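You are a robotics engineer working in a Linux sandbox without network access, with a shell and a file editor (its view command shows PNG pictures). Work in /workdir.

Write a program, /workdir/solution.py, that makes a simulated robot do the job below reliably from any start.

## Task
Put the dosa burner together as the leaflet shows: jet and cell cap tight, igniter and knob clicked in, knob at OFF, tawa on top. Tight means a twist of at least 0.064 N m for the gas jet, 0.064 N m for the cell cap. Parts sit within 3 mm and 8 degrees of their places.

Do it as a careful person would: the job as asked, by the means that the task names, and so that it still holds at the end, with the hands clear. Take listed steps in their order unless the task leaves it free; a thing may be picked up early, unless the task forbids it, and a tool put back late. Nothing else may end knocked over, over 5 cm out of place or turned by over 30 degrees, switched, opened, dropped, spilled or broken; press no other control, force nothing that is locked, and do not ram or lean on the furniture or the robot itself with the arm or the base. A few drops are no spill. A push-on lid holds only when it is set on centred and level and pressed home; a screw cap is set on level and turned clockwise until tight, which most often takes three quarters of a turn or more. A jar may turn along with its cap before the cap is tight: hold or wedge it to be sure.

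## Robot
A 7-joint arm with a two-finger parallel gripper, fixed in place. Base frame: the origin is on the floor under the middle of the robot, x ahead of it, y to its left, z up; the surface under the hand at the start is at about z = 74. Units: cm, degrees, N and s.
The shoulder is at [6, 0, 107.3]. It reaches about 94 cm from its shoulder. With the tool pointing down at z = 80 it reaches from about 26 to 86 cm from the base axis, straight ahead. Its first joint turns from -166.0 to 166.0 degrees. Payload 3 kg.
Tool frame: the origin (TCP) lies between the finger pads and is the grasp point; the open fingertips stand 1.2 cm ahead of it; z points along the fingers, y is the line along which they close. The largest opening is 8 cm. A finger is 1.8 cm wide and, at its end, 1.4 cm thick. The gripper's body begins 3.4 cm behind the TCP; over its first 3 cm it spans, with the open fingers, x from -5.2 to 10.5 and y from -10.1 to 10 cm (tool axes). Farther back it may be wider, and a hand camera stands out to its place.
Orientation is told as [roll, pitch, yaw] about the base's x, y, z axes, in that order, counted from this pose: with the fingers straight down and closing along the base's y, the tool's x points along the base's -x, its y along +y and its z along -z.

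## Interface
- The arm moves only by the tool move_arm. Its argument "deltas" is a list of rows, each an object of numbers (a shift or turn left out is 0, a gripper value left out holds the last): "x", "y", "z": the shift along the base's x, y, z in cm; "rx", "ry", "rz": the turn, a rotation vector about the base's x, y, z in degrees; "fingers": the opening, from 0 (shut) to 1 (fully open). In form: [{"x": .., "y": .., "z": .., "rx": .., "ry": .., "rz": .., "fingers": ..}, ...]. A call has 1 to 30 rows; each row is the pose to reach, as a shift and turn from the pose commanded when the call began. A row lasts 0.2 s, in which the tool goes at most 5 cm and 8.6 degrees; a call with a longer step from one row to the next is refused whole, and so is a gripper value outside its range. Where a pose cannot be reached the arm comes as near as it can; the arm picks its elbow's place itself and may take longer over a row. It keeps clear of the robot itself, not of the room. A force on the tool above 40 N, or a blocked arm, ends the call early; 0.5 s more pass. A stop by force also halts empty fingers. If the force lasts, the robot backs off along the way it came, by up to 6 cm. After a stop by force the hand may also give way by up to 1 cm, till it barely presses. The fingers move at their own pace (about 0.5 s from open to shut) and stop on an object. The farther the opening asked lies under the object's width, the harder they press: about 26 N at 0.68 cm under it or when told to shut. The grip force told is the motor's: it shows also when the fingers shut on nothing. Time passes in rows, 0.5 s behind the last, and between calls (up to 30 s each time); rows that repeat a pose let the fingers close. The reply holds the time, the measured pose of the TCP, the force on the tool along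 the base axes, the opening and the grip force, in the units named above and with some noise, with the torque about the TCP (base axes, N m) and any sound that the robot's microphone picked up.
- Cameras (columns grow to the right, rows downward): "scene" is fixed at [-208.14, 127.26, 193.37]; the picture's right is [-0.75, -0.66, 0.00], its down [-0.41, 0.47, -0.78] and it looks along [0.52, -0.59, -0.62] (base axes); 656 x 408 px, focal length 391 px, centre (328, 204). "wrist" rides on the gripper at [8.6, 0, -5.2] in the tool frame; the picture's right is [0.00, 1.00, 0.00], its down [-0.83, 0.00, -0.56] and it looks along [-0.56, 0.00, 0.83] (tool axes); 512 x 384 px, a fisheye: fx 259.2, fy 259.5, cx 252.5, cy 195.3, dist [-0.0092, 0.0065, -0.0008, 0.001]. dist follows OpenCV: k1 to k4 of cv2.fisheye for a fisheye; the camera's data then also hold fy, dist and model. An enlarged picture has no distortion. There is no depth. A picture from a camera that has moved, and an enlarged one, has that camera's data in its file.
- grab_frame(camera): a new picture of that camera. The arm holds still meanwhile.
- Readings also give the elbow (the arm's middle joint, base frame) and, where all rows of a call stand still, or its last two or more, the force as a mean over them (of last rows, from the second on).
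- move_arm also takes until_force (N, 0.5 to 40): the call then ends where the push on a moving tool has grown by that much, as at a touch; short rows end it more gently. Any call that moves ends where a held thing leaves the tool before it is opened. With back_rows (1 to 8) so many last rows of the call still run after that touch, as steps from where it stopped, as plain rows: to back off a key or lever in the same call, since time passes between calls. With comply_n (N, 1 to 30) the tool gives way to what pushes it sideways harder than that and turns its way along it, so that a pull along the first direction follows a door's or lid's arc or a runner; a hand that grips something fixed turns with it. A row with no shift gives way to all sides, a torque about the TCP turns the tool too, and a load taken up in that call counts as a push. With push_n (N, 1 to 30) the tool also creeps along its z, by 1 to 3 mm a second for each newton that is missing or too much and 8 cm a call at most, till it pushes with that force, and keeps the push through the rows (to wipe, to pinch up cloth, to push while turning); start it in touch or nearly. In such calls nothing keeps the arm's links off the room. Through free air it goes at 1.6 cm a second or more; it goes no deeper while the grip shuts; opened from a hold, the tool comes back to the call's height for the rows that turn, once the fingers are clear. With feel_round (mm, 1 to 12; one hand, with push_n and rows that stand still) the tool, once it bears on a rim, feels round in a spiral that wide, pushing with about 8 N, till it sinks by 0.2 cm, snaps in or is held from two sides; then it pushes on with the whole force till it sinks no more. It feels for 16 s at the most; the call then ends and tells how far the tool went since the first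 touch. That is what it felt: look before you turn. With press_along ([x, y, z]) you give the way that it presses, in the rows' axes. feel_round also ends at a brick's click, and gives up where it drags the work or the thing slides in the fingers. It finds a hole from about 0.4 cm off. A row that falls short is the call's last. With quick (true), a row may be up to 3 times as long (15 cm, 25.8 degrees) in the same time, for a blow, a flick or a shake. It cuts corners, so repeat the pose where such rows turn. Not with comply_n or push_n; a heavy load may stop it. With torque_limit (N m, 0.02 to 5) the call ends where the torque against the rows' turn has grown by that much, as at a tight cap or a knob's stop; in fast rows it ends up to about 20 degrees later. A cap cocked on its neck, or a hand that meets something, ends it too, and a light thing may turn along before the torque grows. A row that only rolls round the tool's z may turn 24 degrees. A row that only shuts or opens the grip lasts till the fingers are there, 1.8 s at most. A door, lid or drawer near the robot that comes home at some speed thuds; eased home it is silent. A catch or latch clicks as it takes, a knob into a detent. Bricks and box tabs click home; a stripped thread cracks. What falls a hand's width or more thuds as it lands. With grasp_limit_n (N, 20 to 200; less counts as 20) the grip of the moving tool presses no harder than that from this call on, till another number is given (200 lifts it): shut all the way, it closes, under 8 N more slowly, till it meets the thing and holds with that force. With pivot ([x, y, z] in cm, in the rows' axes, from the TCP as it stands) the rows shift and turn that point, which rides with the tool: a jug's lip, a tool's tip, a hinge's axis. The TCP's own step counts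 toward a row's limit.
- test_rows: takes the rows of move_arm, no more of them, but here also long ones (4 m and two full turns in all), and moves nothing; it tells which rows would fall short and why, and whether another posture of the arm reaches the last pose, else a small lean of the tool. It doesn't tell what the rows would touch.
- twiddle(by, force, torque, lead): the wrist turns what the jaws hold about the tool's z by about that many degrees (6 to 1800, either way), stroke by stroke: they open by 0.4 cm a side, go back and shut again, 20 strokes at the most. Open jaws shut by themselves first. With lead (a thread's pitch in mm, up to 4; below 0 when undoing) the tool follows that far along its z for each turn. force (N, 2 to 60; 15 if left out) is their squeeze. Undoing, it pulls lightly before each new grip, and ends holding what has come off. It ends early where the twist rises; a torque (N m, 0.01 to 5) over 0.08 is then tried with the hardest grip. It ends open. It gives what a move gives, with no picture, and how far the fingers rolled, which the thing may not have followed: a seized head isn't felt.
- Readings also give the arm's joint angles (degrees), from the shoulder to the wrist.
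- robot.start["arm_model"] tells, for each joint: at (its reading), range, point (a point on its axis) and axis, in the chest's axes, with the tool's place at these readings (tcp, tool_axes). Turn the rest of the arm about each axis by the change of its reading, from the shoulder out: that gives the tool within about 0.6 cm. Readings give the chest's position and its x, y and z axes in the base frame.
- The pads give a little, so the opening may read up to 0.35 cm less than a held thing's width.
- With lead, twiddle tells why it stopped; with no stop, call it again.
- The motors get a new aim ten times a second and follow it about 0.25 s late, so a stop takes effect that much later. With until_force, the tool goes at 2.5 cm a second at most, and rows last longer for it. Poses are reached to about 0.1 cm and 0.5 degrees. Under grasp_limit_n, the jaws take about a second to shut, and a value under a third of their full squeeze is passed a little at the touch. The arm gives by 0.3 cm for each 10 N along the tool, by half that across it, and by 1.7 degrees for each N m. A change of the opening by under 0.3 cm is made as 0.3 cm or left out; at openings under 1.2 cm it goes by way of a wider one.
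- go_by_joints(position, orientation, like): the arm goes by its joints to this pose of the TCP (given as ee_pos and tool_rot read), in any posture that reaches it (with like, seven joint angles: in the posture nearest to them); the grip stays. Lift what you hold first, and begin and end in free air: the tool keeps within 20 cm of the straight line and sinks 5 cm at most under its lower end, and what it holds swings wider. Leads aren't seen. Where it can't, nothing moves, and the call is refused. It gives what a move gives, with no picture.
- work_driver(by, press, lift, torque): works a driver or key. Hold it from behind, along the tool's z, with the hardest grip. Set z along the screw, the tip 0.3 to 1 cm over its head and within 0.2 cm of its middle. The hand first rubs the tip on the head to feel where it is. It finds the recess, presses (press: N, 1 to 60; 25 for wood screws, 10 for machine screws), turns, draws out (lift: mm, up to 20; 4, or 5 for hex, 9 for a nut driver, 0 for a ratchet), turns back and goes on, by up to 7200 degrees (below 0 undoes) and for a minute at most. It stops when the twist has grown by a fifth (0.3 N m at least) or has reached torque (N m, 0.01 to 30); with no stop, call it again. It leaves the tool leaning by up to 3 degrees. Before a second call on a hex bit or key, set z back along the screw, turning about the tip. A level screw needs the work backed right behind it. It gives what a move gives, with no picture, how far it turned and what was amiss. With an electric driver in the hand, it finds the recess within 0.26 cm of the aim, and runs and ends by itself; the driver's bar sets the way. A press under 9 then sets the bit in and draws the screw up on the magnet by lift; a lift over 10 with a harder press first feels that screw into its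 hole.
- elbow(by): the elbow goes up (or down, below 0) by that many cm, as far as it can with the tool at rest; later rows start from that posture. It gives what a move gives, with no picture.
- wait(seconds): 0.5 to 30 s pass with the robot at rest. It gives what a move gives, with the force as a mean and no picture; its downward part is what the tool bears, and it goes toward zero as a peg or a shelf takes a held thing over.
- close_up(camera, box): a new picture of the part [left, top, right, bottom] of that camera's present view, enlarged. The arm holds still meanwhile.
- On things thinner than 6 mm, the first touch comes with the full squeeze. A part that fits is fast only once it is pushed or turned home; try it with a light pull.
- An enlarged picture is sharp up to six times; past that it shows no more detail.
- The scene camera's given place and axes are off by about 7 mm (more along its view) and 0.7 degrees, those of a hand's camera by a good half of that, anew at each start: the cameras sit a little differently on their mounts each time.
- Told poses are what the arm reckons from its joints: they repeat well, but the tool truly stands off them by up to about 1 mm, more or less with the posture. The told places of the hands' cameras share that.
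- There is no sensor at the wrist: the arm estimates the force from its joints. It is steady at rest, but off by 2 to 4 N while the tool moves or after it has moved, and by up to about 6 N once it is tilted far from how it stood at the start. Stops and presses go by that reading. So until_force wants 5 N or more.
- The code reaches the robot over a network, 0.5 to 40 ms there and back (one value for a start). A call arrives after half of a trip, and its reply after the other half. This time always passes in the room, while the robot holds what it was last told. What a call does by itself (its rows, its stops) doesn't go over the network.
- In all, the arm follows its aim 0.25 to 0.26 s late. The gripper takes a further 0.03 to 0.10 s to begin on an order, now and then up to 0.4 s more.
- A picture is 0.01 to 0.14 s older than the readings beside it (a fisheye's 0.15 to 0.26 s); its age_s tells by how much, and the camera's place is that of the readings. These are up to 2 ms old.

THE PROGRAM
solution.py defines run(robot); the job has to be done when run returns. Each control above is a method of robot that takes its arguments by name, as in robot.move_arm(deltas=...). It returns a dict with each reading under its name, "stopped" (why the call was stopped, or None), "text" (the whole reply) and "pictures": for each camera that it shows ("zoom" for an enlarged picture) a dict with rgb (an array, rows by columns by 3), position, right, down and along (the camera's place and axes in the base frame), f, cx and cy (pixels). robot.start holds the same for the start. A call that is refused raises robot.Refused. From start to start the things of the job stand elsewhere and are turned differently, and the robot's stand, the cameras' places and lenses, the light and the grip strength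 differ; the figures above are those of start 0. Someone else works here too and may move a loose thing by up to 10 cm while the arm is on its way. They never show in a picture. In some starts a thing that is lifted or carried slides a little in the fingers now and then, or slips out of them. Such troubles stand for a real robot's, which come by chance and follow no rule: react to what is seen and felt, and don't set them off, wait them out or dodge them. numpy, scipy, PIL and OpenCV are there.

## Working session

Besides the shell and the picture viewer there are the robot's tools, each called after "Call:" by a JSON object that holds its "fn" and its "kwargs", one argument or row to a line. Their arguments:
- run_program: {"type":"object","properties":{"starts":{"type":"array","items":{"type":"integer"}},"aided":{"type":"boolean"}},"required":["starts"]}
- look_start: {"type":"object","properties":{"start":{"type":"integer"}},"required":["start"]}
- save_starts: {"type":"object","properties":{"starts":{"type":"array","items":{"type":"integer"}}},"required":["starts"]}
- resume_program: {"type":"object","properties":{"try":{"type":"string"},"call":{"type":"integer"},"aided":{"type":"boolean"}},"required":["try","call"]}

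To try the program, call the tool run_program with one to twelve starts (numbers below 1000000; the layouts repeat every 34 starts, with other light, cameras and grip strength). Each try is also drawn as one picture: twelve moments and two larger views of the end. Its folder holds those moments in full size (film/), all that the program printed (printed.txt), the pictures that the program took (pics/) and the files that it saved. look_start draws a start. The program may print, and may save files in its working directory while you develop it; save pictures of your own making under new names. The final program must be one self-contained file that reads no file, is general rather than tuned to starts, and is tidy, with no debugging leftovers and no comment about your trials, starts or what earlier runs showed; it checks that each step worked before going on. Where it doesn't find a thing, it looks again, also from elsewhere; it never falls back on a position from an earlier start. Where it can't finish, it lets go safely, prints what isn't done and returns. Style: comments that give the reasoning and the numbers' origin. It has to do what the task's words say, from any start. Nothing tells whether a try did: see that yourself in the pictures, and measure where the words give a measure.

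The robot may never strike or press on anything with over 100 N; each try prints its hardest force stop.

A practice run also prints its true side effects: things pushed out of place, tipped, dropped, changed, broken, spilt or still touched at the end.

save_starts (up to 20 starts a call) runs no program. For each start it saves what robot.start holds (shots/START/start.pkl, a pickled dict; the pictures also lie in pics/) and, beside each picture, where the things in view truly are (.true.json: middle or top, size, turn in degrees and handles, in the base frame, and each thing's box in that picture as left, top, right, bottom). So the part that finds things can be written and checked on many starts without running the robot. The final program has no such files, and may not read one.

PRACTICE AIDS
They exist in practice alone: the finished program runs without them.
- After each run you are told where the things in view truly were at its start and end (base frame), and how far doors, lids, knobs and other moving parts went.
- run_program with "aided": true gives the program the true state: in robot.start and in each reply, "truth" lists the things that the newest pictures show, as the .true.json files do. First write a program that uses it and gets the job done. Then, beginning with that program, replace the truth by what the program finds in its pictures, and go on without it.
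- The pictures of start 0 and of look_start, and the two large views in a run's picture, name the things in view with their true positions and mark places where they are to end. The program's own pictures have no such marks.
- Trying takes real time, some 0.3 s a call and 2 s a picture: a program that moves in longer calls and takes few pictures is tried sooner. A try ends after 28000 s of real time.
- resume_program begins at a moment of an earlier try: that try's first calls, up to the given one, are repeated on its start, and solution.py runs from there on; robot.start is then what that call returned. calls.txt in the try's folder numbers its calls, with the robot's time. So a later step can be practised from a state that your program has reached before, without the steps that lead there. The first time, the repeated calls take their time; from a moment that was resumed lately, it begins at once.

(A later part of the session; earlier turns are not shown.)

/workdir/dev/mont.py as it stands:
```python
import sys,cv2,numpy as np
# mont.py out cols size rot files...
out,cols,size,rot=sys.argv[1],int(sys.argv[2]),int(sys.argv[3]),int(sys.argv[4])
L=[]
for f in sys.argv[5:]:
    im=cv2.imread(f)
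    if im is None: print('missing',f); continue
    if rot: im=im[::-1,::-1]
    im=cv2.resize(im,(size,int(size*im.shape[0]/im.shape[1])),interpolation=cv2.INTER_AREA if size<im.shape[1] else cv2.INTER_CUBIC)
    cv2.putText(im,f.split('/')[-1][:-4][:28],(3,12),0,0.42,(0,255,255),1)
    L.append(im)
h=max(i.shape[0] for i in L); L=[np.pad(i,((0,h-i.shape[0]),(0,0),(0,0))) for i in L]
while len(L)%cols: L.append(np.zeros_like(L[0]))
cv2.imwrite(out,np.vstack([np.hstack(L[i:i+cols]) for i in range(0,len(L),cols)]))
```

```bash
                rated.append((rating(grasp.tool, room_for(grasp.tool, grasp.opening, points)) - grasp.cost - failed, grasp))
        best = -np.inf, None
        for here, grasp in sorted(rated, key=lambda r: -r[0])[:60]:
            if here + 1.75 <= best[0]:      # no goal is rated higher
                break
            there = self.best_goal(name, goals, grasp.tool.inv() @ pose, grasp.width + 0.9)[0]
            if here + there > best[0]:
                best = here + there, grasp
            if len(goals) > 8 and best[1]:      # a round part's goal is the same from any side
                break
        if not best[1]:
            raise Trouble("the hand cannot reach it")
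        return best[1]

    # -- taking and letting go

    def pick(self, name, pose, view, ways, goals):
        """Takes a part in one of the ways(name, pose) from which it can be brought to a goal."""
        arm, bench = self.arm, self.bench
        pose = bench.resting(name, pose)
        grasp = self.best_grasp(name, pose, ways(name, pose), goals(pose))
        # A second look from just above shows that it is still there, and with the first, how high.
        tips = grasp.tool.p[2] - TIP
        above = 2.0 + (0 if name == "tawa" else cloud(SHAPES[name], pose)[:, 2].max() - tips)
        bench.travel(grasp.tool.raised(above), grasp.opening)
        second, others = arm.close_up(cloud(SHAPES[name], pose), 1.2), bench.things(name, pose.p)
        pose = refined([view, second], name, pose, (0.3, 0.3, 0.5, 2, 2, 3), 0.5, others)
        if merit([second], name, pose, others) < 0.8 * FOUND:
            raise Trouble("it is no longer where it was")
        pose = bench.loose[name] = bench.resting(name, pose)
        grasp = min((g for g in ways(name, pose) if g.opening == grasp.opening),
                    key=lambda g: np.linalg.norm(g.tool.p - grasp.tool.p) + np.linalg.norm(to_rotvec(g.tool.R @ grasp.tool.R.T)) / 4)
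        arm.move(grasp.tool.raised(above - 1), speed=5)
        if arm.lower(above - 1, TOUCH, 2.5):
            if arm.tool.p[2] > grasp.tool.p[2] + 0.3:
                self.missed.append(grasp.tool)
                raise Trouble("a finger met something on its way down")
            arm.move(arm.aim.raised(0.15), speed=2)
        arm.settle()
        # Shutting centres the part between the fingers; along the pads it stays as it is.
        held = (grasp.tool.inv() @ pose).moved(arm.tool.inv()(grasp.tool.p) * (1, 0, 1))
        arm.grip(0)
        arm.wait()
        if abs(arm.width - grasp.width) > 0.3:
            self.missed.append(grasp.tool)
            arm.grip(grasp.opening)
            raise Trouble(f"the fingers shut to {arm.width:.1f} cm, not {grasp.width:.1f}")
        self.load = Load(name, held, grasp.width, pose)
        arm.move(arm.aim.raised(2), speed=5)

    def release(self):
        """Opens just enough to be free, and rises till the fingers are above the part."""
        arm, load = self.arm, self.load
        pose = self.bench.loose[load.name] = arm.tool @ load.pose
        self.load = None
        arm.grip(load.width + 0.9)
        arm.rest()
        arm.move(arm.aim.raised(max(2, 2.5 + cloud(SHAPES[load.name], pose)[:, 2].max() - arm.aim.p[2])), speed=6)

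    def set_down(self, pose):
        """Lays what is held on a surface and lets go."""
        self.bench.travel((pose @ self.load.pose.inv()).raised(2), load=self.load)
        self.arm.lower(2.5, TOUCH, 1.5)
        self.release()

    def lay_for_turning(self, name, pose, view):
        """Brings a lying part to the turning spot, its foot pointing away from the robot. The
        wrist manages the 45 degree lean there when it is twisted 10 to 30 degrees to the left."""
        spot = self.bench.body(TURNING_SPOT)

        def goals(now):
            return [lying(name, spot, azimuth(spot) + twist) for twist in (12, 20)]

        self.pick(name, pose, view, grasps, goals)
        self.set_down(self.best_goal(name, goals(pose), self.load.pose, self.load.width + 0.9)[1])

    def ready_for_turning(self, name, pose):
        tool = righting_grasps(name, pose)[0].tool
        room = room_for(tool, 2.5, self.bench.obstacles(name))
        return pose.p[2] > SHEET_Z and room > 0.05 and self.arm.can_follow([tool.raised(5), tool])

    # -- seating

    def sight_in(self):
        """One close-up of the held part over its seat. Both are measured in the same picture,
        so what is left of the camera's error drops out."""
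        arm, bench, load = self.arm, self.bench, self.load
        name, pose = load.name, arm.tool @ load.pose
        seat = SEATS[name]
        view = arm.close_up(np.r_[cloud(SHAPES[name], pose), bench.body([(*seat.xy, max(0, seat.home))])], 1.2)
        held = in_hand(view, name, load.pose)
        if held is None:
            raise Trouble("it does not show in the fingers as it should")
        self.load = load._replace(pose=held)
        if not bench.refit_body(view, [(SHAPES[name], arm.tool @ held)]):
            raise BodyMoved("the body is not where it was")

    def insert(self):
        """Brings the held part down into its seat."""
        arm, bench, name = self.arm, self.bench, self.load.name
        seat = SEATS[name]
        goal = self.best_goal(name, self.seat_poses(name, seat.let_go), self.load.pose, self.load.width + 0.9)[1]
        goal = bench.body.inv() @ goal
        # A hand that leans reaches lower, so it lets the cell go sooner.
        depth = max(seat.let_go, 0.9 + lowest_point(goal @ self.load.pose.inv()) + goal.p[2] - (goal @ self.load.pose.inv()).p[2]) \
            if name == "cell" else seat.let_go

        def tool_at(height):
            return bench.body @ goal.raised(height - goal.p[2]) @ self.load.pose.inv()

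        def foot():
            return (arm.tool @ self.load.pose).p[2] - SHEET_Z

        bench.travel(tool_at(seat.entry + 1.2), load=self.load)
        if name != "tawa":      # its handle blinds the camera
            self.sight_in()
        arm.move(tool_at(seat.entry + 0.5), speed=3)
        arm.settle()
        touched = arm.lower(seat.entry + 0.5 - depth + (0 if name in LONG else 0.5), TOUCH)
        if touched and foot() > depth + 0.15 and name not in ("stand", "tawa"):
            arm.follow([arm.aim] * 5, push_n=9, feel_round=2, press_along=[0, 0, -1])
            arm.wait()
        if foot() > max(depth + 0.4, seat.entry - 0.3):
            raise Trouble("it does not go in")

    def tighten(self, name):
        """With the fingers round a screwed part: clockwise till the twist rises."""
        arm = self.arm
        for _ in range(7):      # it takes about three turns; whole turns keep the wrist off its stop
            reply = arm.call("twiddle", by=360, force=15, torque=TIGHT, lead=PITCH_MM[name])
            if reply["stopped"]:
                break
        pose = self.bench.loose[name] = self.bench.body @ Pose((*SEATS[name].xy, SEATS[name].home))
        self.load = None
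        arm.move(arm.aim.raised(6), speed=6)
        arm.call("elbow", by=30)        # the strokes let the elbow sag
        if "twist" not in (reply["stopped"] or ""):
            raise Trouble("it does not get tight")
        self.fast.add(name)

    def press(self, name, pose):
        """Presses a part home with the fingertips. The igniter's electrode passes between them."""
        arm, (height, opening) = self.arm, CLICKED[name]
        tool = tool_pose(pose(UP * height) + UP * TIP, self.bench.body.yaw + 90)
        self.bench.travel(tool.raised(2), opening)
        arm.move(tool.raised(0.9), speed=4)
        arm.settle()
        if not arm.lower(1.5, TOUCH):
            raise Trouble("the fingers found nothing to press")
        arm.follow([arm.aim] * 10, push_n=PRESS)
        arm.move(arm.aim.raised(4), speed=5)
        if arm.clicks == self.clicks:
            raise Trouble("it does not click")
        self.fast.add(name)

    def faults(self, name, pose):
        """How far a part is off its seat: sideways and too high (cm), tilted and turned (degrees)."""
        seat, at = SEATS[name], self.bench.body.inv() @ pose
        turned = abs(wrap(at.yaw - seat.yaw, PERIOD[name][0])) if name in PERIOD else 0
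        return np.array([np.linalg.norm(at(middle_of(name))[:2] - seat.xy), at.p[2] - seat.home, at.tilt, turned])

    def advance(self, name):
        """Looks at the part and takes it one step further. True once it is seen to be right."""
        arm, bench = self.arm, self.bench
        pose, view = bench.locate(name)
        if bench.over_sheet(pose.p) and not bench.refit_body(view, [(SHAPES[name], pose)]):
            raise BodyMoved("the body is not where it was")
        off = self.faults(name, pose)
        # The task allows 0.3 cm and 8 degrees; the rest is left for the error of seeing.
        if np.all(off < (0.2, 0.22, 5, 5)) and (name in self.fast or name not in (*PITCH_MM, *CLICKED)):
            at = bench.body.inv() @ bench.loose.pop(name)
            bench.fitted[name] = level((*SEATS[name].xy, SEATS[name].home), at.yaw)
            return True
        if name in CLICKED and np.all(off < (0.35, 0.5, 10, 8)):
            self.press(name, pose)
        elif is_lying(pose) and not self.ready_for_turning(name, pose):
            self.lay_for_turning(name, pose, view)
        else:
            self.pick(name, pose, view, righting_grasps if is_lying(pose) else grasps,
                      lambda now: self.seat_poses(name, max(SEATS[name].let_go, 0)))
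            self.fast.discard(name)
            self.clicks = arm.clicks
            self.insert()
            if name in PITCH_MM:
                self.tighten(name)
            else:
                self.release()
                bench.loose[name] = level(bench.body((*SEATS[name].xy, SEATS[name].home)), bench.loose[name].yaw)
        return False

    def recover(self):
        """Frees the hand after a step has failed: what it still holds goes back where it came from."""
        arm, load = self.arm, self.load
        arm.rest()
        if load and arm.width > load.width - 0.35 and "left the tool" not in self.last:
            arm.move(arm.aim.raised(2), speed=4)
            self.set_down(load.origin)
        elif load:
            self.load = None
            arm.grip(load.width + 1.4)
            arm.wait(2)
        arm.move(arm.aim.raised(4), speed=6)
        arm.call("elbow", by=30)

    def fit(self, name):
        troubles = 0
        for _ in range(20):
            try:
                if troubles and self.last:
                    self.recover()
                    if self.moved:
                        self.bench.find_body()
                self.last, self.moved = "", False
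                if self.advance(name):
                    return True
            except Trouble as trouble:
                print(f"{name}: {trouble}")
                self.last, self.moved = str(trouble), isinstance(trouble, BodyMoved)
                troubles += 1
                if troubles > 3:
                    break
        self.recover()
        return False


def run(robot):
    job = Job(robot)
    job.bench.find_body()
    job.bench.survey()
    for name in SEATS:
        if not job.fit(name):
            print("not done:", name)
            break
    job.arm.move(job.arm.aim.raised(max(0, 108 - job.arm.aim.p[2])))
E
python3 - <<'E'
p='/workdir/dev/src/50_arm.py'; s=open(p).read()
s=s.replace('''def azimuth(''','''class BodyMoved(Trouble):
    """The body has to be found anew."""


def azimuth(''')
open(p,'w').write(s)
p='/workdir/dev/src/35_search.py'; s=open(p).read()
s=s.replace("def body_guesses(view):","def body_guesses(view, landmarks):").replace("BODY + SHEET","landmarks + SHEET").replace("support(view, BODY, pose)","support(view, landmarks, pose)")
s=s.replace('''def body_guesses(''','''def in_hand(view, name, held):
    """The pose of a held part in the tool frame, or None. The pads fix it across the fingers,
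    but it may have slid down between them or swung about the line that joins them."""
    def fitted(guess, spread, reach):
        step = adjust(lambda x: [(view, SHAPES[name], view.tool @ nudged(guess, x, guess.inv().p), ())],
                      spread, reach * np.array([1, 0.6, 0.4, 0.25, 0.15, 0.15]))
        pose = nudged(guess, step, guess.inv().p)
        return merit([view], name, view.tool @ pose), pose

    best = fitted(held, (0.05, 0.03, 0.2, 0.3, 1.5, 1.0), 0.2)
    if best[0] < 1.3 * FOUND:
        down = view.tool.R.T @ -UP
        tried = [fitted(Pose(down * slide, turn("y", swing)) @ held, (0.2, 0.03, 0.3, 0.3, 5, 2), 0.3)
                 for slide in (0, 0.4, 0.8) for swing in (-20, -10, 0, 10, 20)]
        other = max(tried, key=lambda t: t[0])
        best = other if other[0] > best[0] + 0.08 else best
    return best[1] if best[0] > 0.6 * FOUND else None


def body_guesses(''')
open(p,'w').write(s)
E
cat > dev/trace.py <<'E'

# ---- DEV ONLY
import pickle, os, time, traceback
np.set_printoptions(suppress=True,precision=2,linewidth=220)
_F=open('trace.txt','w'); _N=[0]; _T={}; _J=[None]
def log(*a): print(*a,file=_F,flush=True)
def brief(r): return ' | '.join(l for l in r['text'].split('\n') if not l.startswith(('chest','elbow','joints allow','joint angles','finger_force','moment')))
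class Logged:
    def __init__(s,r): s.r=r; s.start=r.start; s.Refused=r.Refused; s.f=open('log.txt','w'); s.n=0; s.t=0
    def __getattr__(s,name):
        def f(**k):
            r=getattr(s.r,name)(**k); s.n+=1; s.t=r.get('time',s.t)
            for t in r.get('truth',[]) if name in('grab_frame','close_up') else []: _T[t['name'].split()[-1]]=(s.n,t)
            d=k.get('deltas'); a={a:b for a,b in k.items() if a!='deltas'}
            last=d and {a:round(b,2) for a,b in d[-1].items() if abs(b)>.004 or a=='fingers'}
            line=(s.n,name,len(d) if d else '',last or '',a or '','=>',brief(r)[:600] if name not in('grab_frame','close_up') else '',r.get('joint angles',''))
            print(*line,file=s.f,flush=True)
            if name=='twiddle': log('     ',s.n,'twiddle',r.get('fingers rolled'),r['ee_pos'][2],r['stopped'],r.get('heard',''))
            elif 'push_n' in k or r.get('heard') or (r.get('stopped') and 'until_force' not in k) or (name=='test_rows' and 'every row' not in r['text']): log('     ',s.n,name,a,brief(r)[:420])
            return r
        return f
def rel(pose):
    q=_J[0].bench.body.inv()@pose; return f'{q.p} tilt {q.tilt:.1f} yaw {q.yaw if not is_lying(q) else foot_bearing(q):.1f}'
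def tru(name):
    n,t=_T.get(name,(0,None))
    if not t or n!=_J[0].arm.robot.n: return ''
    B=_J[0].bench.body; c=np.array(t['centre'],float)
    if name=='tawa': c=c-turn('z',t['yaw'])@(6.6,0,0)
    return f"T {B.inv()(np.r_[c[:2],t['foot_top_z'][0]]).round(1)} {t['tilt']} {wrap(t['yaw']-B.yaw):.0f}"
def keep(view,tag,name,pose,others=(),extra=()):
    n=_J[0].arm.robot.n; sc=420/view.rgb.shape[1]
    im=cv2.resize(view.rgb[...,::-1],None,fx=sc,fy=sc,interpolation=cv2.INTER_AREA); im=(255*(im/255.)**.8).astype(np.uint8)
    for shape,P,o,c in ([(SHAPES[name],pose,others,(0,255,0))] if pose else [])+list(extra):
        for u,v in (view.project(P(seen_edges(view,shape,P,o)[0]))+.5)*sc-.5: cv2.circle(im,(int(round(u)),int(round(v))),1,c,-1)
    cv2.imwrite(f'd{n:03d}_{tag}_{name}.jpg',im)
    d=dict(view.data); d['rgb']=cv2.imencode('.jpg',d['rgb'],[1,95])[1]
    J=_J[0]; b=J.bench; pk=lambda P:(P.p,P.R)
    pickle.dump(dict(pic=d,tool=pk(view.tool),width=view.width,mount=J.arm.mount,tint=J.arm.tint,pose=pose and pk(pose),body=pk(b.body),truth=_T.get(name),
        loose={k:pk(v) for k,v in b.loose.items()},fitted={k:pk(v) for k,v in b.fitted.items()},holders={k:pk(v) for k,v in b.holders.items()},held=J.load and pk(J.load.pose)),open(f'd{n:03d}_{tag}_{name}.pkl','wb'))
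def after(owner,fname):
    def deco(g):
        f=getattr(owner,fname) if owner else globals()[fname]
        def w(*a,**k):
            r=f(*a,**k); g(r,*a,**k); return r
        setattr(owner,fname,w) if owner else globals().__setitem__(fname,w)
    return deco
def N(): return _J[0].arm.robot.n
_V=[]
@after(Arm,'close_up')
def _(r,*a,**k): _V[:]=[r]
@after(Bench,'confirm_body')
def _(r,s,b): log(N(),'body',r,s.body and (s.body.p,round(s.body.yaw,1)),s.arm.mount,s.arm.tint)
@after(Bench,'survey')
def _(r,s): log(N(),'survey',*[f'{k}{s.body.inv()(v.p).round(0)[:2]}' for k,v in s.loose.items()],'MISSING',set(SEATS)-set(s.loose)-set(s.fitted))
@after(Bench,'examine')
def _(r,s,name,guess):
    v=_V[0]; P=r[0] if r else s.loose[name]; o=s.things(name,P.p)
    log(N(),'exam',name,'' if r else 'NO',rel(P),f'm {merit([v],name,P,o):.2f}',tru(name),'holder '+str(s.body.inv()(s.holders[name].p)) if name in s.holders and P.p[2]<80 else '')
    keep(v,'exam',name,P,o,[(HOLDERS[k],h,(),(0,255,255)) for k,h in s.holders.items()])
_review=Bench.review
def _rv(s,view):
    old=dict(s.loose); _review(s,view)
    for k,v in s.loose.items():
        if v is not old[k]: log(N(),'  MOVED',k,rel(old[k]),'->',rel(v),tru(k)); keep(view,'moved',k,v)
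Bench.review=_rv
_refit=Bench.refit_body
def _rf(s,view,others):
    B=s.body; r=_refit(s,view,others); m=support(view,s.landmarks(),s.body,others); log('      body',r,B.inv()(s.body.p)[:2],f'{m[0]:.2f} n {m[1]}'); return r
Bench.refit_body=_rf
@after(Job,'best_grasp')
def _(g,s,name,pose,*a):
    l,y=lean_and_yaw(g.tool); log(f'      grasp twist {y-azimuth(g.tool.p):.0f} lean {np.linalg.norm(l):.0f} open {g.opening:.1f} cost {g.cost:.1f} room {room_for(g.tool,g.opening,s.bench.obstacles(name)):.2f}')
_rest=Bench.resting
def _rs(s,name,pose):
    r=_rest(s,name,pose)
    if _V[0].tool is s.arm.tool and not os.path.exists(f'd{N():03d}_exam_{name}.jpg') and np.linalg.norm(pose.p-s.loose[name].p)>0:
        o=s.things(name,pose.p); log(N(),'look2',name,rel(pose),f'm {merit(_V,name,pose,o):.2f}'); keep(_V[0],'look2',name,pose,o)
    return r
Bench.resting=_rs
@after(Job,'pick')
def _(r,s,name,*a): log(N(),'held',name,s.arm.width)
@after(None,'in_hand')
def _(r,view,name,held):
    P=r or held; log(N(),'inhand',name,'' if r else 'NO',P(held.inv().p),to_rotvec(P.R@held.R.T),f'm {merit([view],name,view.tool@P):.2f}')
    b=_J[0].bench; keep(view,'in',name,view.tool@P,(),[(b.landmarks(),b.body,[(SHAPES[name],view.tool@P)],(255,255,0))])
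@after(Arm,'lower')
def _(r,s,*a):
    L=_J[0].load
    if L or r: log(N(),'  lower',r,rel(s.tool@L.pose) if L else f'tips {s.tool((0,0,TIP))[2]-SHEET_Z:.2f}',s.reply['contact_force'])
@after(Job,'insert')
def _(r,s): l,y=lean_and_yaw(s.arm.tool); log(N(),'inserted',rel(s.arm.tool@s.load.pose),f'twist {y-azimuth(s.arm.tool.p):.0f}')
@after(Job,'fit')
def _(r,s,name): log(N(),'=====',name,r,f't={s.arm.robot.t:.0f}')
_print=print
def print(*a,**k):
    _print(*a,**k)
    if 'file' not in k: log(N(),'!!!!',*a)
_init=Job.__init__
def _in(s,r): _J[0]=s; _init(s,r)
Job.__init__=_in
_run=run
def run(robot):
    t=time.time()
    try: _run(Logged(robot))
    except Exception: log(traceback.format_exc()); raise
    log('real',time.time()-t,'cpu',time.process_time())
E
cat > dev/mk.sh <<'E'
cd /workdir; cat dev/src/*.py dev/trace.py $1 > solution.py; python3 -m pyflakes solution.py 2>/dev/null | grep -v redefinition; python3 -c "import ast;ast.parse(open('solution.py').read())"
E
bash dev/mk.sh; sed -i 's/body_guesses(v)/body_guesses(v,BODY)/' dev/t11.py; python3 dev/t11.py | head -2; python3 dev/t12.py igniter tawa
```

```text
0 body [(0.53, [-0.1, -0.5], 0), (0.53, [-0.1, -0.5], 0), (0.5, [-0.5, -0.2], 2), (0.27, [-0.1, -2.2], -180)] 0.8
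1 body [(0.67, [0.4, -0.2], 0), (0.67, [0.4, -0.2], 0), (0.66, [0.4, -0.2], 0), (0.26, [0.4, -1.6], -180)] 0.8
igniter 0.34/0.12 0.29/0.11<156> 0.43/0.07<99> 0.26/0.15<93> 0.32/0.14<8> 0.30/0.19<6> 0.33/0.17 0.30/0.23<12> 0.41/0.27<100> 0.40/0.11 0.31/0.19<25> 0.25/0.14
t {'tawa': 0.7, 'igniter': 0.7}
tawa 0.14/0.02 0.35/0.04 0.32/0.02 0.22/0.02 0.27/0.02 0.33/0.02 0.36/0.03 0.19/0.03 0.32/0.03 0.32/0.01 0.32/0.02 0.28/0.03
xigniter 0.23 0.22 0.20 0.19 0.16 0.19 0.19 0.23 0.16 0.25 0.26 0.25
xtawa 0.02 0.01 0.01 0.02 0.02 0.02 0.02 0.02 0.01 0.02 0.02 0.01
```

Call:
{"fn": "run_program", "kwargs": {
  "starts": [0],
  "aided": true
}}

```text
start 0: the program ran to its end; ended at 466 s after 282 calls; force stops 0; side effects: none; picture: runs/025_start0/film.png
truly, at the start (base frame, cm): steel burner body middle [49.6, 39.7, 78.7], turned -45.0 degrees; drip pan middle [14.9, 59.9, 75.7], turned -131.0 degrees; burner cup middle [38.5, 57.0, 76.3], turned -46.0 degrees; flame ring middle [32.4, 51.0, 75.8], turned -46.0 degrees; burner top middle [29.7, 43.3, 75.7], turned 43.0 degrees; round pan stand middle [33.2, 73.1, 78.0], turned -46.0 degrees; igniter cell middle [74.2, 8.6, 77.5], turned -40.0 degrees; black iron tawa middle [71.5, 20.2, 77.4], turned -130.0 degrees; gas jet middle [29.1, 55.0, 75.7], turned -41.0 degrees; spark igniter middle [44.4, 67.2, 75.6], turned 65.0 degrees; gas knob middle [68.9, 3.3, 76.2], turned -40.0 degrees; cell cap middle [56.6, 14.9, 75.9], turned -40.0 degrees; parts board middle [71.1, 19.7, 75.1], turned -40.0 degrees
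truly, at the end (base frame, cm): steel burner body middle [49.7, 39.7, 78.7], turned -45.0 degrees; drip pan middle [50.6, 40.7, 81.9], turned -45.0 degrees; burner cup middle [38.5, 57.0, 76.3], turned -46.0 degrees; flame ring middle [32.4, 51.0, 75.8], turned -46.0 degrees; burner top middle [29.7, 43.3, 75.7], turned 43.0 degrees; round pan stand middle [33.2, 73.1, 78.0], turned -46.0 degrees; igniter cell middle [74.2, 8.6, 77.5], turned -40.0 degrees; black iron tawa middle [71.5, 20.2, 77.4], turned -130.0 degrees; gas jet middle [50.6, 40.7, 83.5], turned 128.0 degrees; spark igniter middle [53.7, 43.8, 83.0], turned -52.0 degrees; gas knob middle [68.9, 3.3, 76.2], turned -40.0 degrees; cell cap middle [56.6, 14.9, 75.9], turned -40.0 degrees; parts board middle [71.1, 19.7, 75.1], turned -40.0 degrees
igniter: the arm stopped on its way: the pose is out of reach
igniter: the arm stopped on its way: the pose is out of reach
igniter: the arm stopped on its way: the pose is out of reach
igniter: the fingers found nothing to press
not done: igniter
```

```bash
cd /workdir && cut -c1-330 runs/025_start0/trace.txt; grep -n -B1 -A3 test_rows runs/025_start0/log.txt | cut -c1-400 | head -12
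```

```text
19 body True (array([50.53, 40.79, 81.25]), -45.0) [-0.41  0.09 -0.15  0.39 -0.11  0.95] [ 0.01 -0.02]
26 survey tawa[29.  7.] stand[-35.  11.] pan[-39. -11.] ring[-20.  -6.] cup[-20.   3.] top[-17. -13.] knob[ 39. -13.] cap[ 22. -14.] jet[-25.  -5.] cell[39. -6.] igniter[-23.  13.] MISSING set()
30 exam jet  [-25.39  -4.98  -6.48] tilt 1.1 yaw 45.0 m 0.50 T [-25.2  -5.1  -6.2] 0 4 
      grasp twist 41 lean 0 open 2.9 cost 0.0 room 1.02
33 look2 jet [-25.36  -5.08  -6.29] tilt 1.2 yaw 45.0 m 0.33
40 held jet 1.47
43 inhand jet  [ 0.01 -0.04 -0.02] [ 0.09  1.23 -0.05] m 0.47
      body True [0.05 0.01] 0.57 n 315
47   lower True [-0.04 -0.03  2.22] tilt 0.3 yaw -24.2 [-0.9, 0.0, 0.5]
47 inserted [-0.04 -0.03  2.22] tilt 0.3 yaw -24.2 twist -4
      48 twiddle 360.0 84.79 None 
      49 twiddle 360.0 84.68 None 
      50 twiddle 360.0 84.52 None 
      51 twiddle 107.0 84.48 the twist at the wrist rose to the torque asked for 
57 exam jet  [-0.01  0.16  1.35] tilt 0.6 yaw 45.0 m 0.58 T [ 0.1 -0.   1.5] 0 173 
      body True [-0.02  0.07] 0.63 n 497
57 ===== jet True t=184
61 exam pan  [-38.85 -11.84  -6.22] tilt 0.3 yaw -86.5 m 0.51 T [-38.7 -11.7  -6.2] 0 -86 
      grasp twist -69 lean 0 open 7.1 cost 0.0 room 3.00
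64 look2 pan [-38.84 -11.84  -6.2 ] tilt 0.1 yaw -86.9 m 0.37
71 held pan 5.6
75 inhand pan  [-0.01 -0.03 -0.03] [ 0.01 -0.21 -0.19] m 0.31
      body True [0.   0.04] 0.44 n 65
79   lower True [-0.01 -0.09 -0.04] tilt 0.1 yaw -0.2 [-0.7, 1.3, 0.6]
79 inserted [-0.01 -0.09 -0.04] tilt 0.1 yaw -0.2 twist 56
86 exam pan  [-0.06 -0.07 -0.04] tilt 0.2 yaw 0.7 m 0.34 T [ 0.1 -0.1 -0. ] 0 -0 
      body True [-0.02 -0.03] 0.59 n 189
86 ===== pan True t=222
90 exam igniter  [-23.45  15.9   -5.58] tilt 90.0 yaw 109.1 m 0.66 T [-22.8  14.3  -6.5] 90 19 holder [-20.13  12.1   -6.25]
      grasp twist 4 lean 12 open 2.5 cost 0.5 room 0.13
93 look2 igniter [-23.43  15.92  -5.59] tilt 90.4 yaw 109.4 m 0.52
100 held igniter 1.08
104   lower True [ -0.49 -10.66   0.52] tilt 89.9 yaw 106.6 [0.3, 1.6, 1.3]
110   MOVED igniter [ -0.49 -10.66   0.52] tilt 89.9 yaw 106.6 -> [  8.94 -16.35   0.59] tilt 90.0 yaw -134.6 T [  0.4 -12.3  -0.2] 90 17
114 exam igniter NO [  8.94 -16.35   0.59] tilt 90.0 yaw -134.6 m 0.09 T [  0.4 -12.3  -0.2] 90 17 
121 exam igniter  [ -0.19 -10.62   0.57] tilt 90.1 yaw 106.9 m 0.43 T [  0.4 -12.3  -0.2] 90 17 
      body True [0. 0.] 0.00 n 4
      grasp twist 20 lean 0 open 2.5 cost 0.0 room 0.10
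124 look2 igniter [ -0.19 -10.62   0.58] tilt 89.8 yaw 107.5 m 0.41
131 held igniter 1.08
134   lower True [ -0.22 -10.59   0.56] tilt 90.0 yaw 98.8 [-0.4, 1.3, 0.6]
141 exam igniter  [ -0.24 -10.57   0.59] tilt 90.0 yaw 99.2 m 0.49 T [  0.1 -12.3  -0.2] 90 9 
      body True [0. 0.] 0.76 n 8
      grasp twist 13 lean 45 open 2.5 cost 0.0 room 0.11
145 look2 igniter [ -0.24 -10.56   0.57] tilt 90.2 yaw 99.4 m 0.35
152 held igniter 1.08
156 inhand igniter  [ 0.05 -0.05 -0.02] [ 0.11 -0.15 -0.11] m 0.70
      body True [ 0.03 -0.05] 0.69 n 157
160   lower False [0.03 4.29 0.38] tilt 0.2 yaw 48.1 [0.1, 0.1, 0.1]
160 inserted [0.03 4.29 0.38] tilt 0.2 yaw 48.1 twist -39
167 exam igniter  [-0.03  4.34  0.28] tilt 0.7 yaw 45.0 m 0.63 T [0.1 4.3 0.2] 0 -8 
      body True [-0.03 -0.02] 0.64 n 217
173   lower True tips 3.06 [0.6, 1.1, 0.5]
      174 move_arm {'push_n': 28.0} time: 332.7 | ee_pos: [53.73, 43.92, 85.33] | tool_rot: [0.2, -0.3, 45.3] | contact_force: [-7.9, -6.7, 28.0] | mean force: [-6.44, -5.58, 24.09] | width: 0.59 | heard: snap
175 !!!! igniter: the arm stopped on its way: the pose is out of reach
182 exam igniter  [0.01 4.   0.42] tilt 3.3 yaw 44.9 m 0.55 T [0.1 4.4 0. ] 0 -7 
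      body True [ 0.01 -0.01] 0.65 n 198
188   lower True tips 2.93 [-1.4, 1.9, 1.2]
      189 move_arm {'push_n': 28.0} time: 351.1 | ee_pos: [53.52, 43.74, 85.34] | tool_rot: [-0.1, -0.2, 45.4] | contact_force: [-8.8, -5.0, 27.3] | mean force: [-8.27, -4.5, 24.74] | width: 0.59
194 exam igniter  [-0.07  3.99  0.41] tilt 3.4 yaw 44.9 m 0.50 T [0.1 4.4 0. ] 0 -7 
      body True [-0.01 -0.01] 0.65 n 221
200   lower True tips 2.90 [0.4, 0.6, 0.3]
      201 move_arm {'push_n': 28.0} time: 366.2 | ee_pos: [53.49, 43.75, 85.31] | tool_rot: [-0.2, -0.5, 45.0] | contact_force: [-7.4, -6.9, 28.1] | mean force: [-6.94, -6.37, 24.78] | width: 0.59
206 exam igniter  [-0.05  3.97  0.45] tilt 3.6 yaw 44.9 m 0.51 T [0.1 4.4 0. ] 0 -7 
      body True [0.02 0.  ] 0.65 n 220
212   lower True tips 2.92 [-1.1, -0.1, 1.8]
      213 move_arm {'push_n': 28.0} time: 381.1 | ee_pos: [53.53, 43.75, 85.33] | tool_rot: [-0.4, -0.3, 45.5] | contact_force: [-9.9, -8.4, 26.5] | mean force: [-9.37, -7.85, 24.98] | width: 0.59
218 exam igniter  [-0.09  3.98  0.44] tilt 3.6 yaw 44.9 m 0.55 T [0.1 4.4 0. ] 0 -7 
      body True [-0.01  0.01] 0.65 n 221
224   lower True tips 2.93 [-0.3, 0.4, 0.3]
      225 move_arm {'push_n': 28.0} time: 396.2 | ee_pos: [53.44, 43.74, 85.33] | tool_rot: [0.4, -0.5, 45.1] | contact_force: [-9.6, -8.1, 26.9] | mean force: [-8.69, -7.34, 24.6] | width: 0.59
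230 exam igniter  [-0.08  4.    0.42] tilt 3.6 yaw 44.9 m 0.55 T [0.1 4.4 0. ] 0 -7 
      body True [-0.01  0.01] 0.65 n 221
236   lower True tips 2.93 [0.3, 0.9, 0.9]
      237 move_arm {'push_n': 28.0} time: 411.1 | ee_pos: [53.46, 43.82, 85.34] | tool_rot: [-0.1, -0.6, 44.8] | contact_force: [-9.3, -8.1, 29.4] | mean force: [-6.69, -5.72, 24.85] | width: 0.59
238 !!!! igniter: the arm stopped on its way: the pose is out of reach
245 exam igniter  [-0.09  4.01  0.48] tilt 3.5 yaw 44.9 m 0.57 T [0.1 4.4 0. ] 0 -7 
      body True [-0.    0.02] 0.64 n 219
251   lower True tips 2.95 [0.9, 1.3, 0.8]
      252 move_arm {'push_n': 28.0} time: 429.9 | ee_pos: [53.5, 43.75, 85.35] | tool_rot: [0.3, -0.3, 45.2] | contact_force: [-9.4, -8.2, 29.3] | mean force: [-7.79, -6.71, 24.95] | width: 0.59
253 !!!! igniter: the arm stopped on its way: the pose is out of reach
260 exam igniter  [-0.07  3.94  0.46] tilt 3.5 yaw 44.9 m 0.58 T [0.1 4.3 0. ] 0 -7 
      body True [ 0.01 -0.05] 0.65 n 217
266   lower True tips 2.92 [-0.3, 0.0, 1.7]
      267 move_arm {'push_n': 28.0} time: 448.2 | ee_pos: [53.5, 43.74, 85.32] | tool_rot: [-0.1, -0.4, 45.3] | contact_force: [-9.8, -9.0, 28.5] | mean force: [-8.64, -7.81, 25.02] | width: 0.59
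272 exam igniter  [-0.09  4.01  0.46] tilt 3.6 yaw 44.9 m 0.54 T [0.1 4.4 0. ] 0 -7 
      body True [-0.01  0.04] 0.64 n 225
278 !!!! igniter: the fingers found nothing to press
281 ===== igniter False t=464
281 !!!! not done: igniter
real 529.1330707073212 cpu 31.608805669
141-141 close_up   {'camera': 'wrist', 'box': [192, 119, 296, 223]} =>  
142:142 test_rows 2 {'x': -0.4, 'y': -0.62, 'z': -9.02, 'rx': 33.65, 'ry': -30.3, 'rz': 11.54}  => every row is in reach 
143-143 move_arm 12 {'x': -0.4, 'y': -0.62, 'z': -6.19, 'rx': 33.65, 'ry': -30.3, 'rz': 11.54, 'fingers': 0.31}  => time: 290.9 | ee_pos: [41.57, 31.55, 85.61] | tool_rot: [-0.2, -45.1, 53.9] | contact_force: [-1.5, 0.7, -0.4] | width: 2.48 [33.6, 10.9, 8.2, 142.4, 156.7, 18.9, -167.6]
144-144 wait   {'seconds': 0.5} => time: 292.0 | ee_pos: [41.55, 31.54, 85.64] | tool_rot: [-0.2, -45.1, 53.9] | contact_force: [-1.4, 0.6, -0.5] | mean force: [-1.4, 0.66, -0.57] | width: 2.48 [33.6, 10.8, 8.2, 142.4, 156.6, 18.8, -167.5]
145-145 close_up   {'camera': 'wrist', 'box': [188, 156, 294, 263]} =>  
```

```bash
cd /workdir && R=runs/025_start0; python3 dev/mont.py dev/m.png 4 380 0 $R/d030*.jpg $R/d033*.jpg $R/d057*.jpg $R/d075*.jpg $R/d090*.jpg $R/d156*.jpg $R/d167*.jpg $R/d182*.jpg; sed -n '174,175p' $R/log.txt | cut -c1-420; grep -h -o -i "[^|]*short[^|]*" runs/*/log.txt runs/*/printed.txt | grep -v "would fall" | sort | uniq -c | sort -rn | head -5
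```

```text
174 move_arm 10  {'push_n': 28.0} => time: 332.7 | ee_pos: [53.73, 43.92, 85.33] | tool_rot: [0.2, -0.3, 45.3] | contact_force: [-7.9, -6.7, 28.0] | mean force: [-6.44, -5.58, 24.09] | width: 0.59 | heard: snap [43.0, 33.5, -0.4, 104.9, 0.7, 41.4, -3.2]
175 move_arm 5 {'z': 4.0}  => time: 334.2 | ee_pos: [53.63, 43.84, 87.76] | tool_rot: [0.3, 0.1, 45.3] | contact_force: [-0.9, 1.4, -0.3] | width: 0.59 [42.8, 30.8, -0.2, 105.0, 0.5, 44.3, -3.1]
      1 short [-0.037 -0.024  0.05 ]
      1 short [-0.036  0.016  0.   ]
      1 short [ 0.046 -0.016  0.013]
      1 out of reach, approached as far as the arm can: row 8 (row 8: the arm is stretched; short by 3.0 cm and 5.0 degrees)
      1 out of reach, approached as far as the arm can: row 7 (row 7: the arm is stretched; short by 2.4 cm and 2.0 degrees)
```

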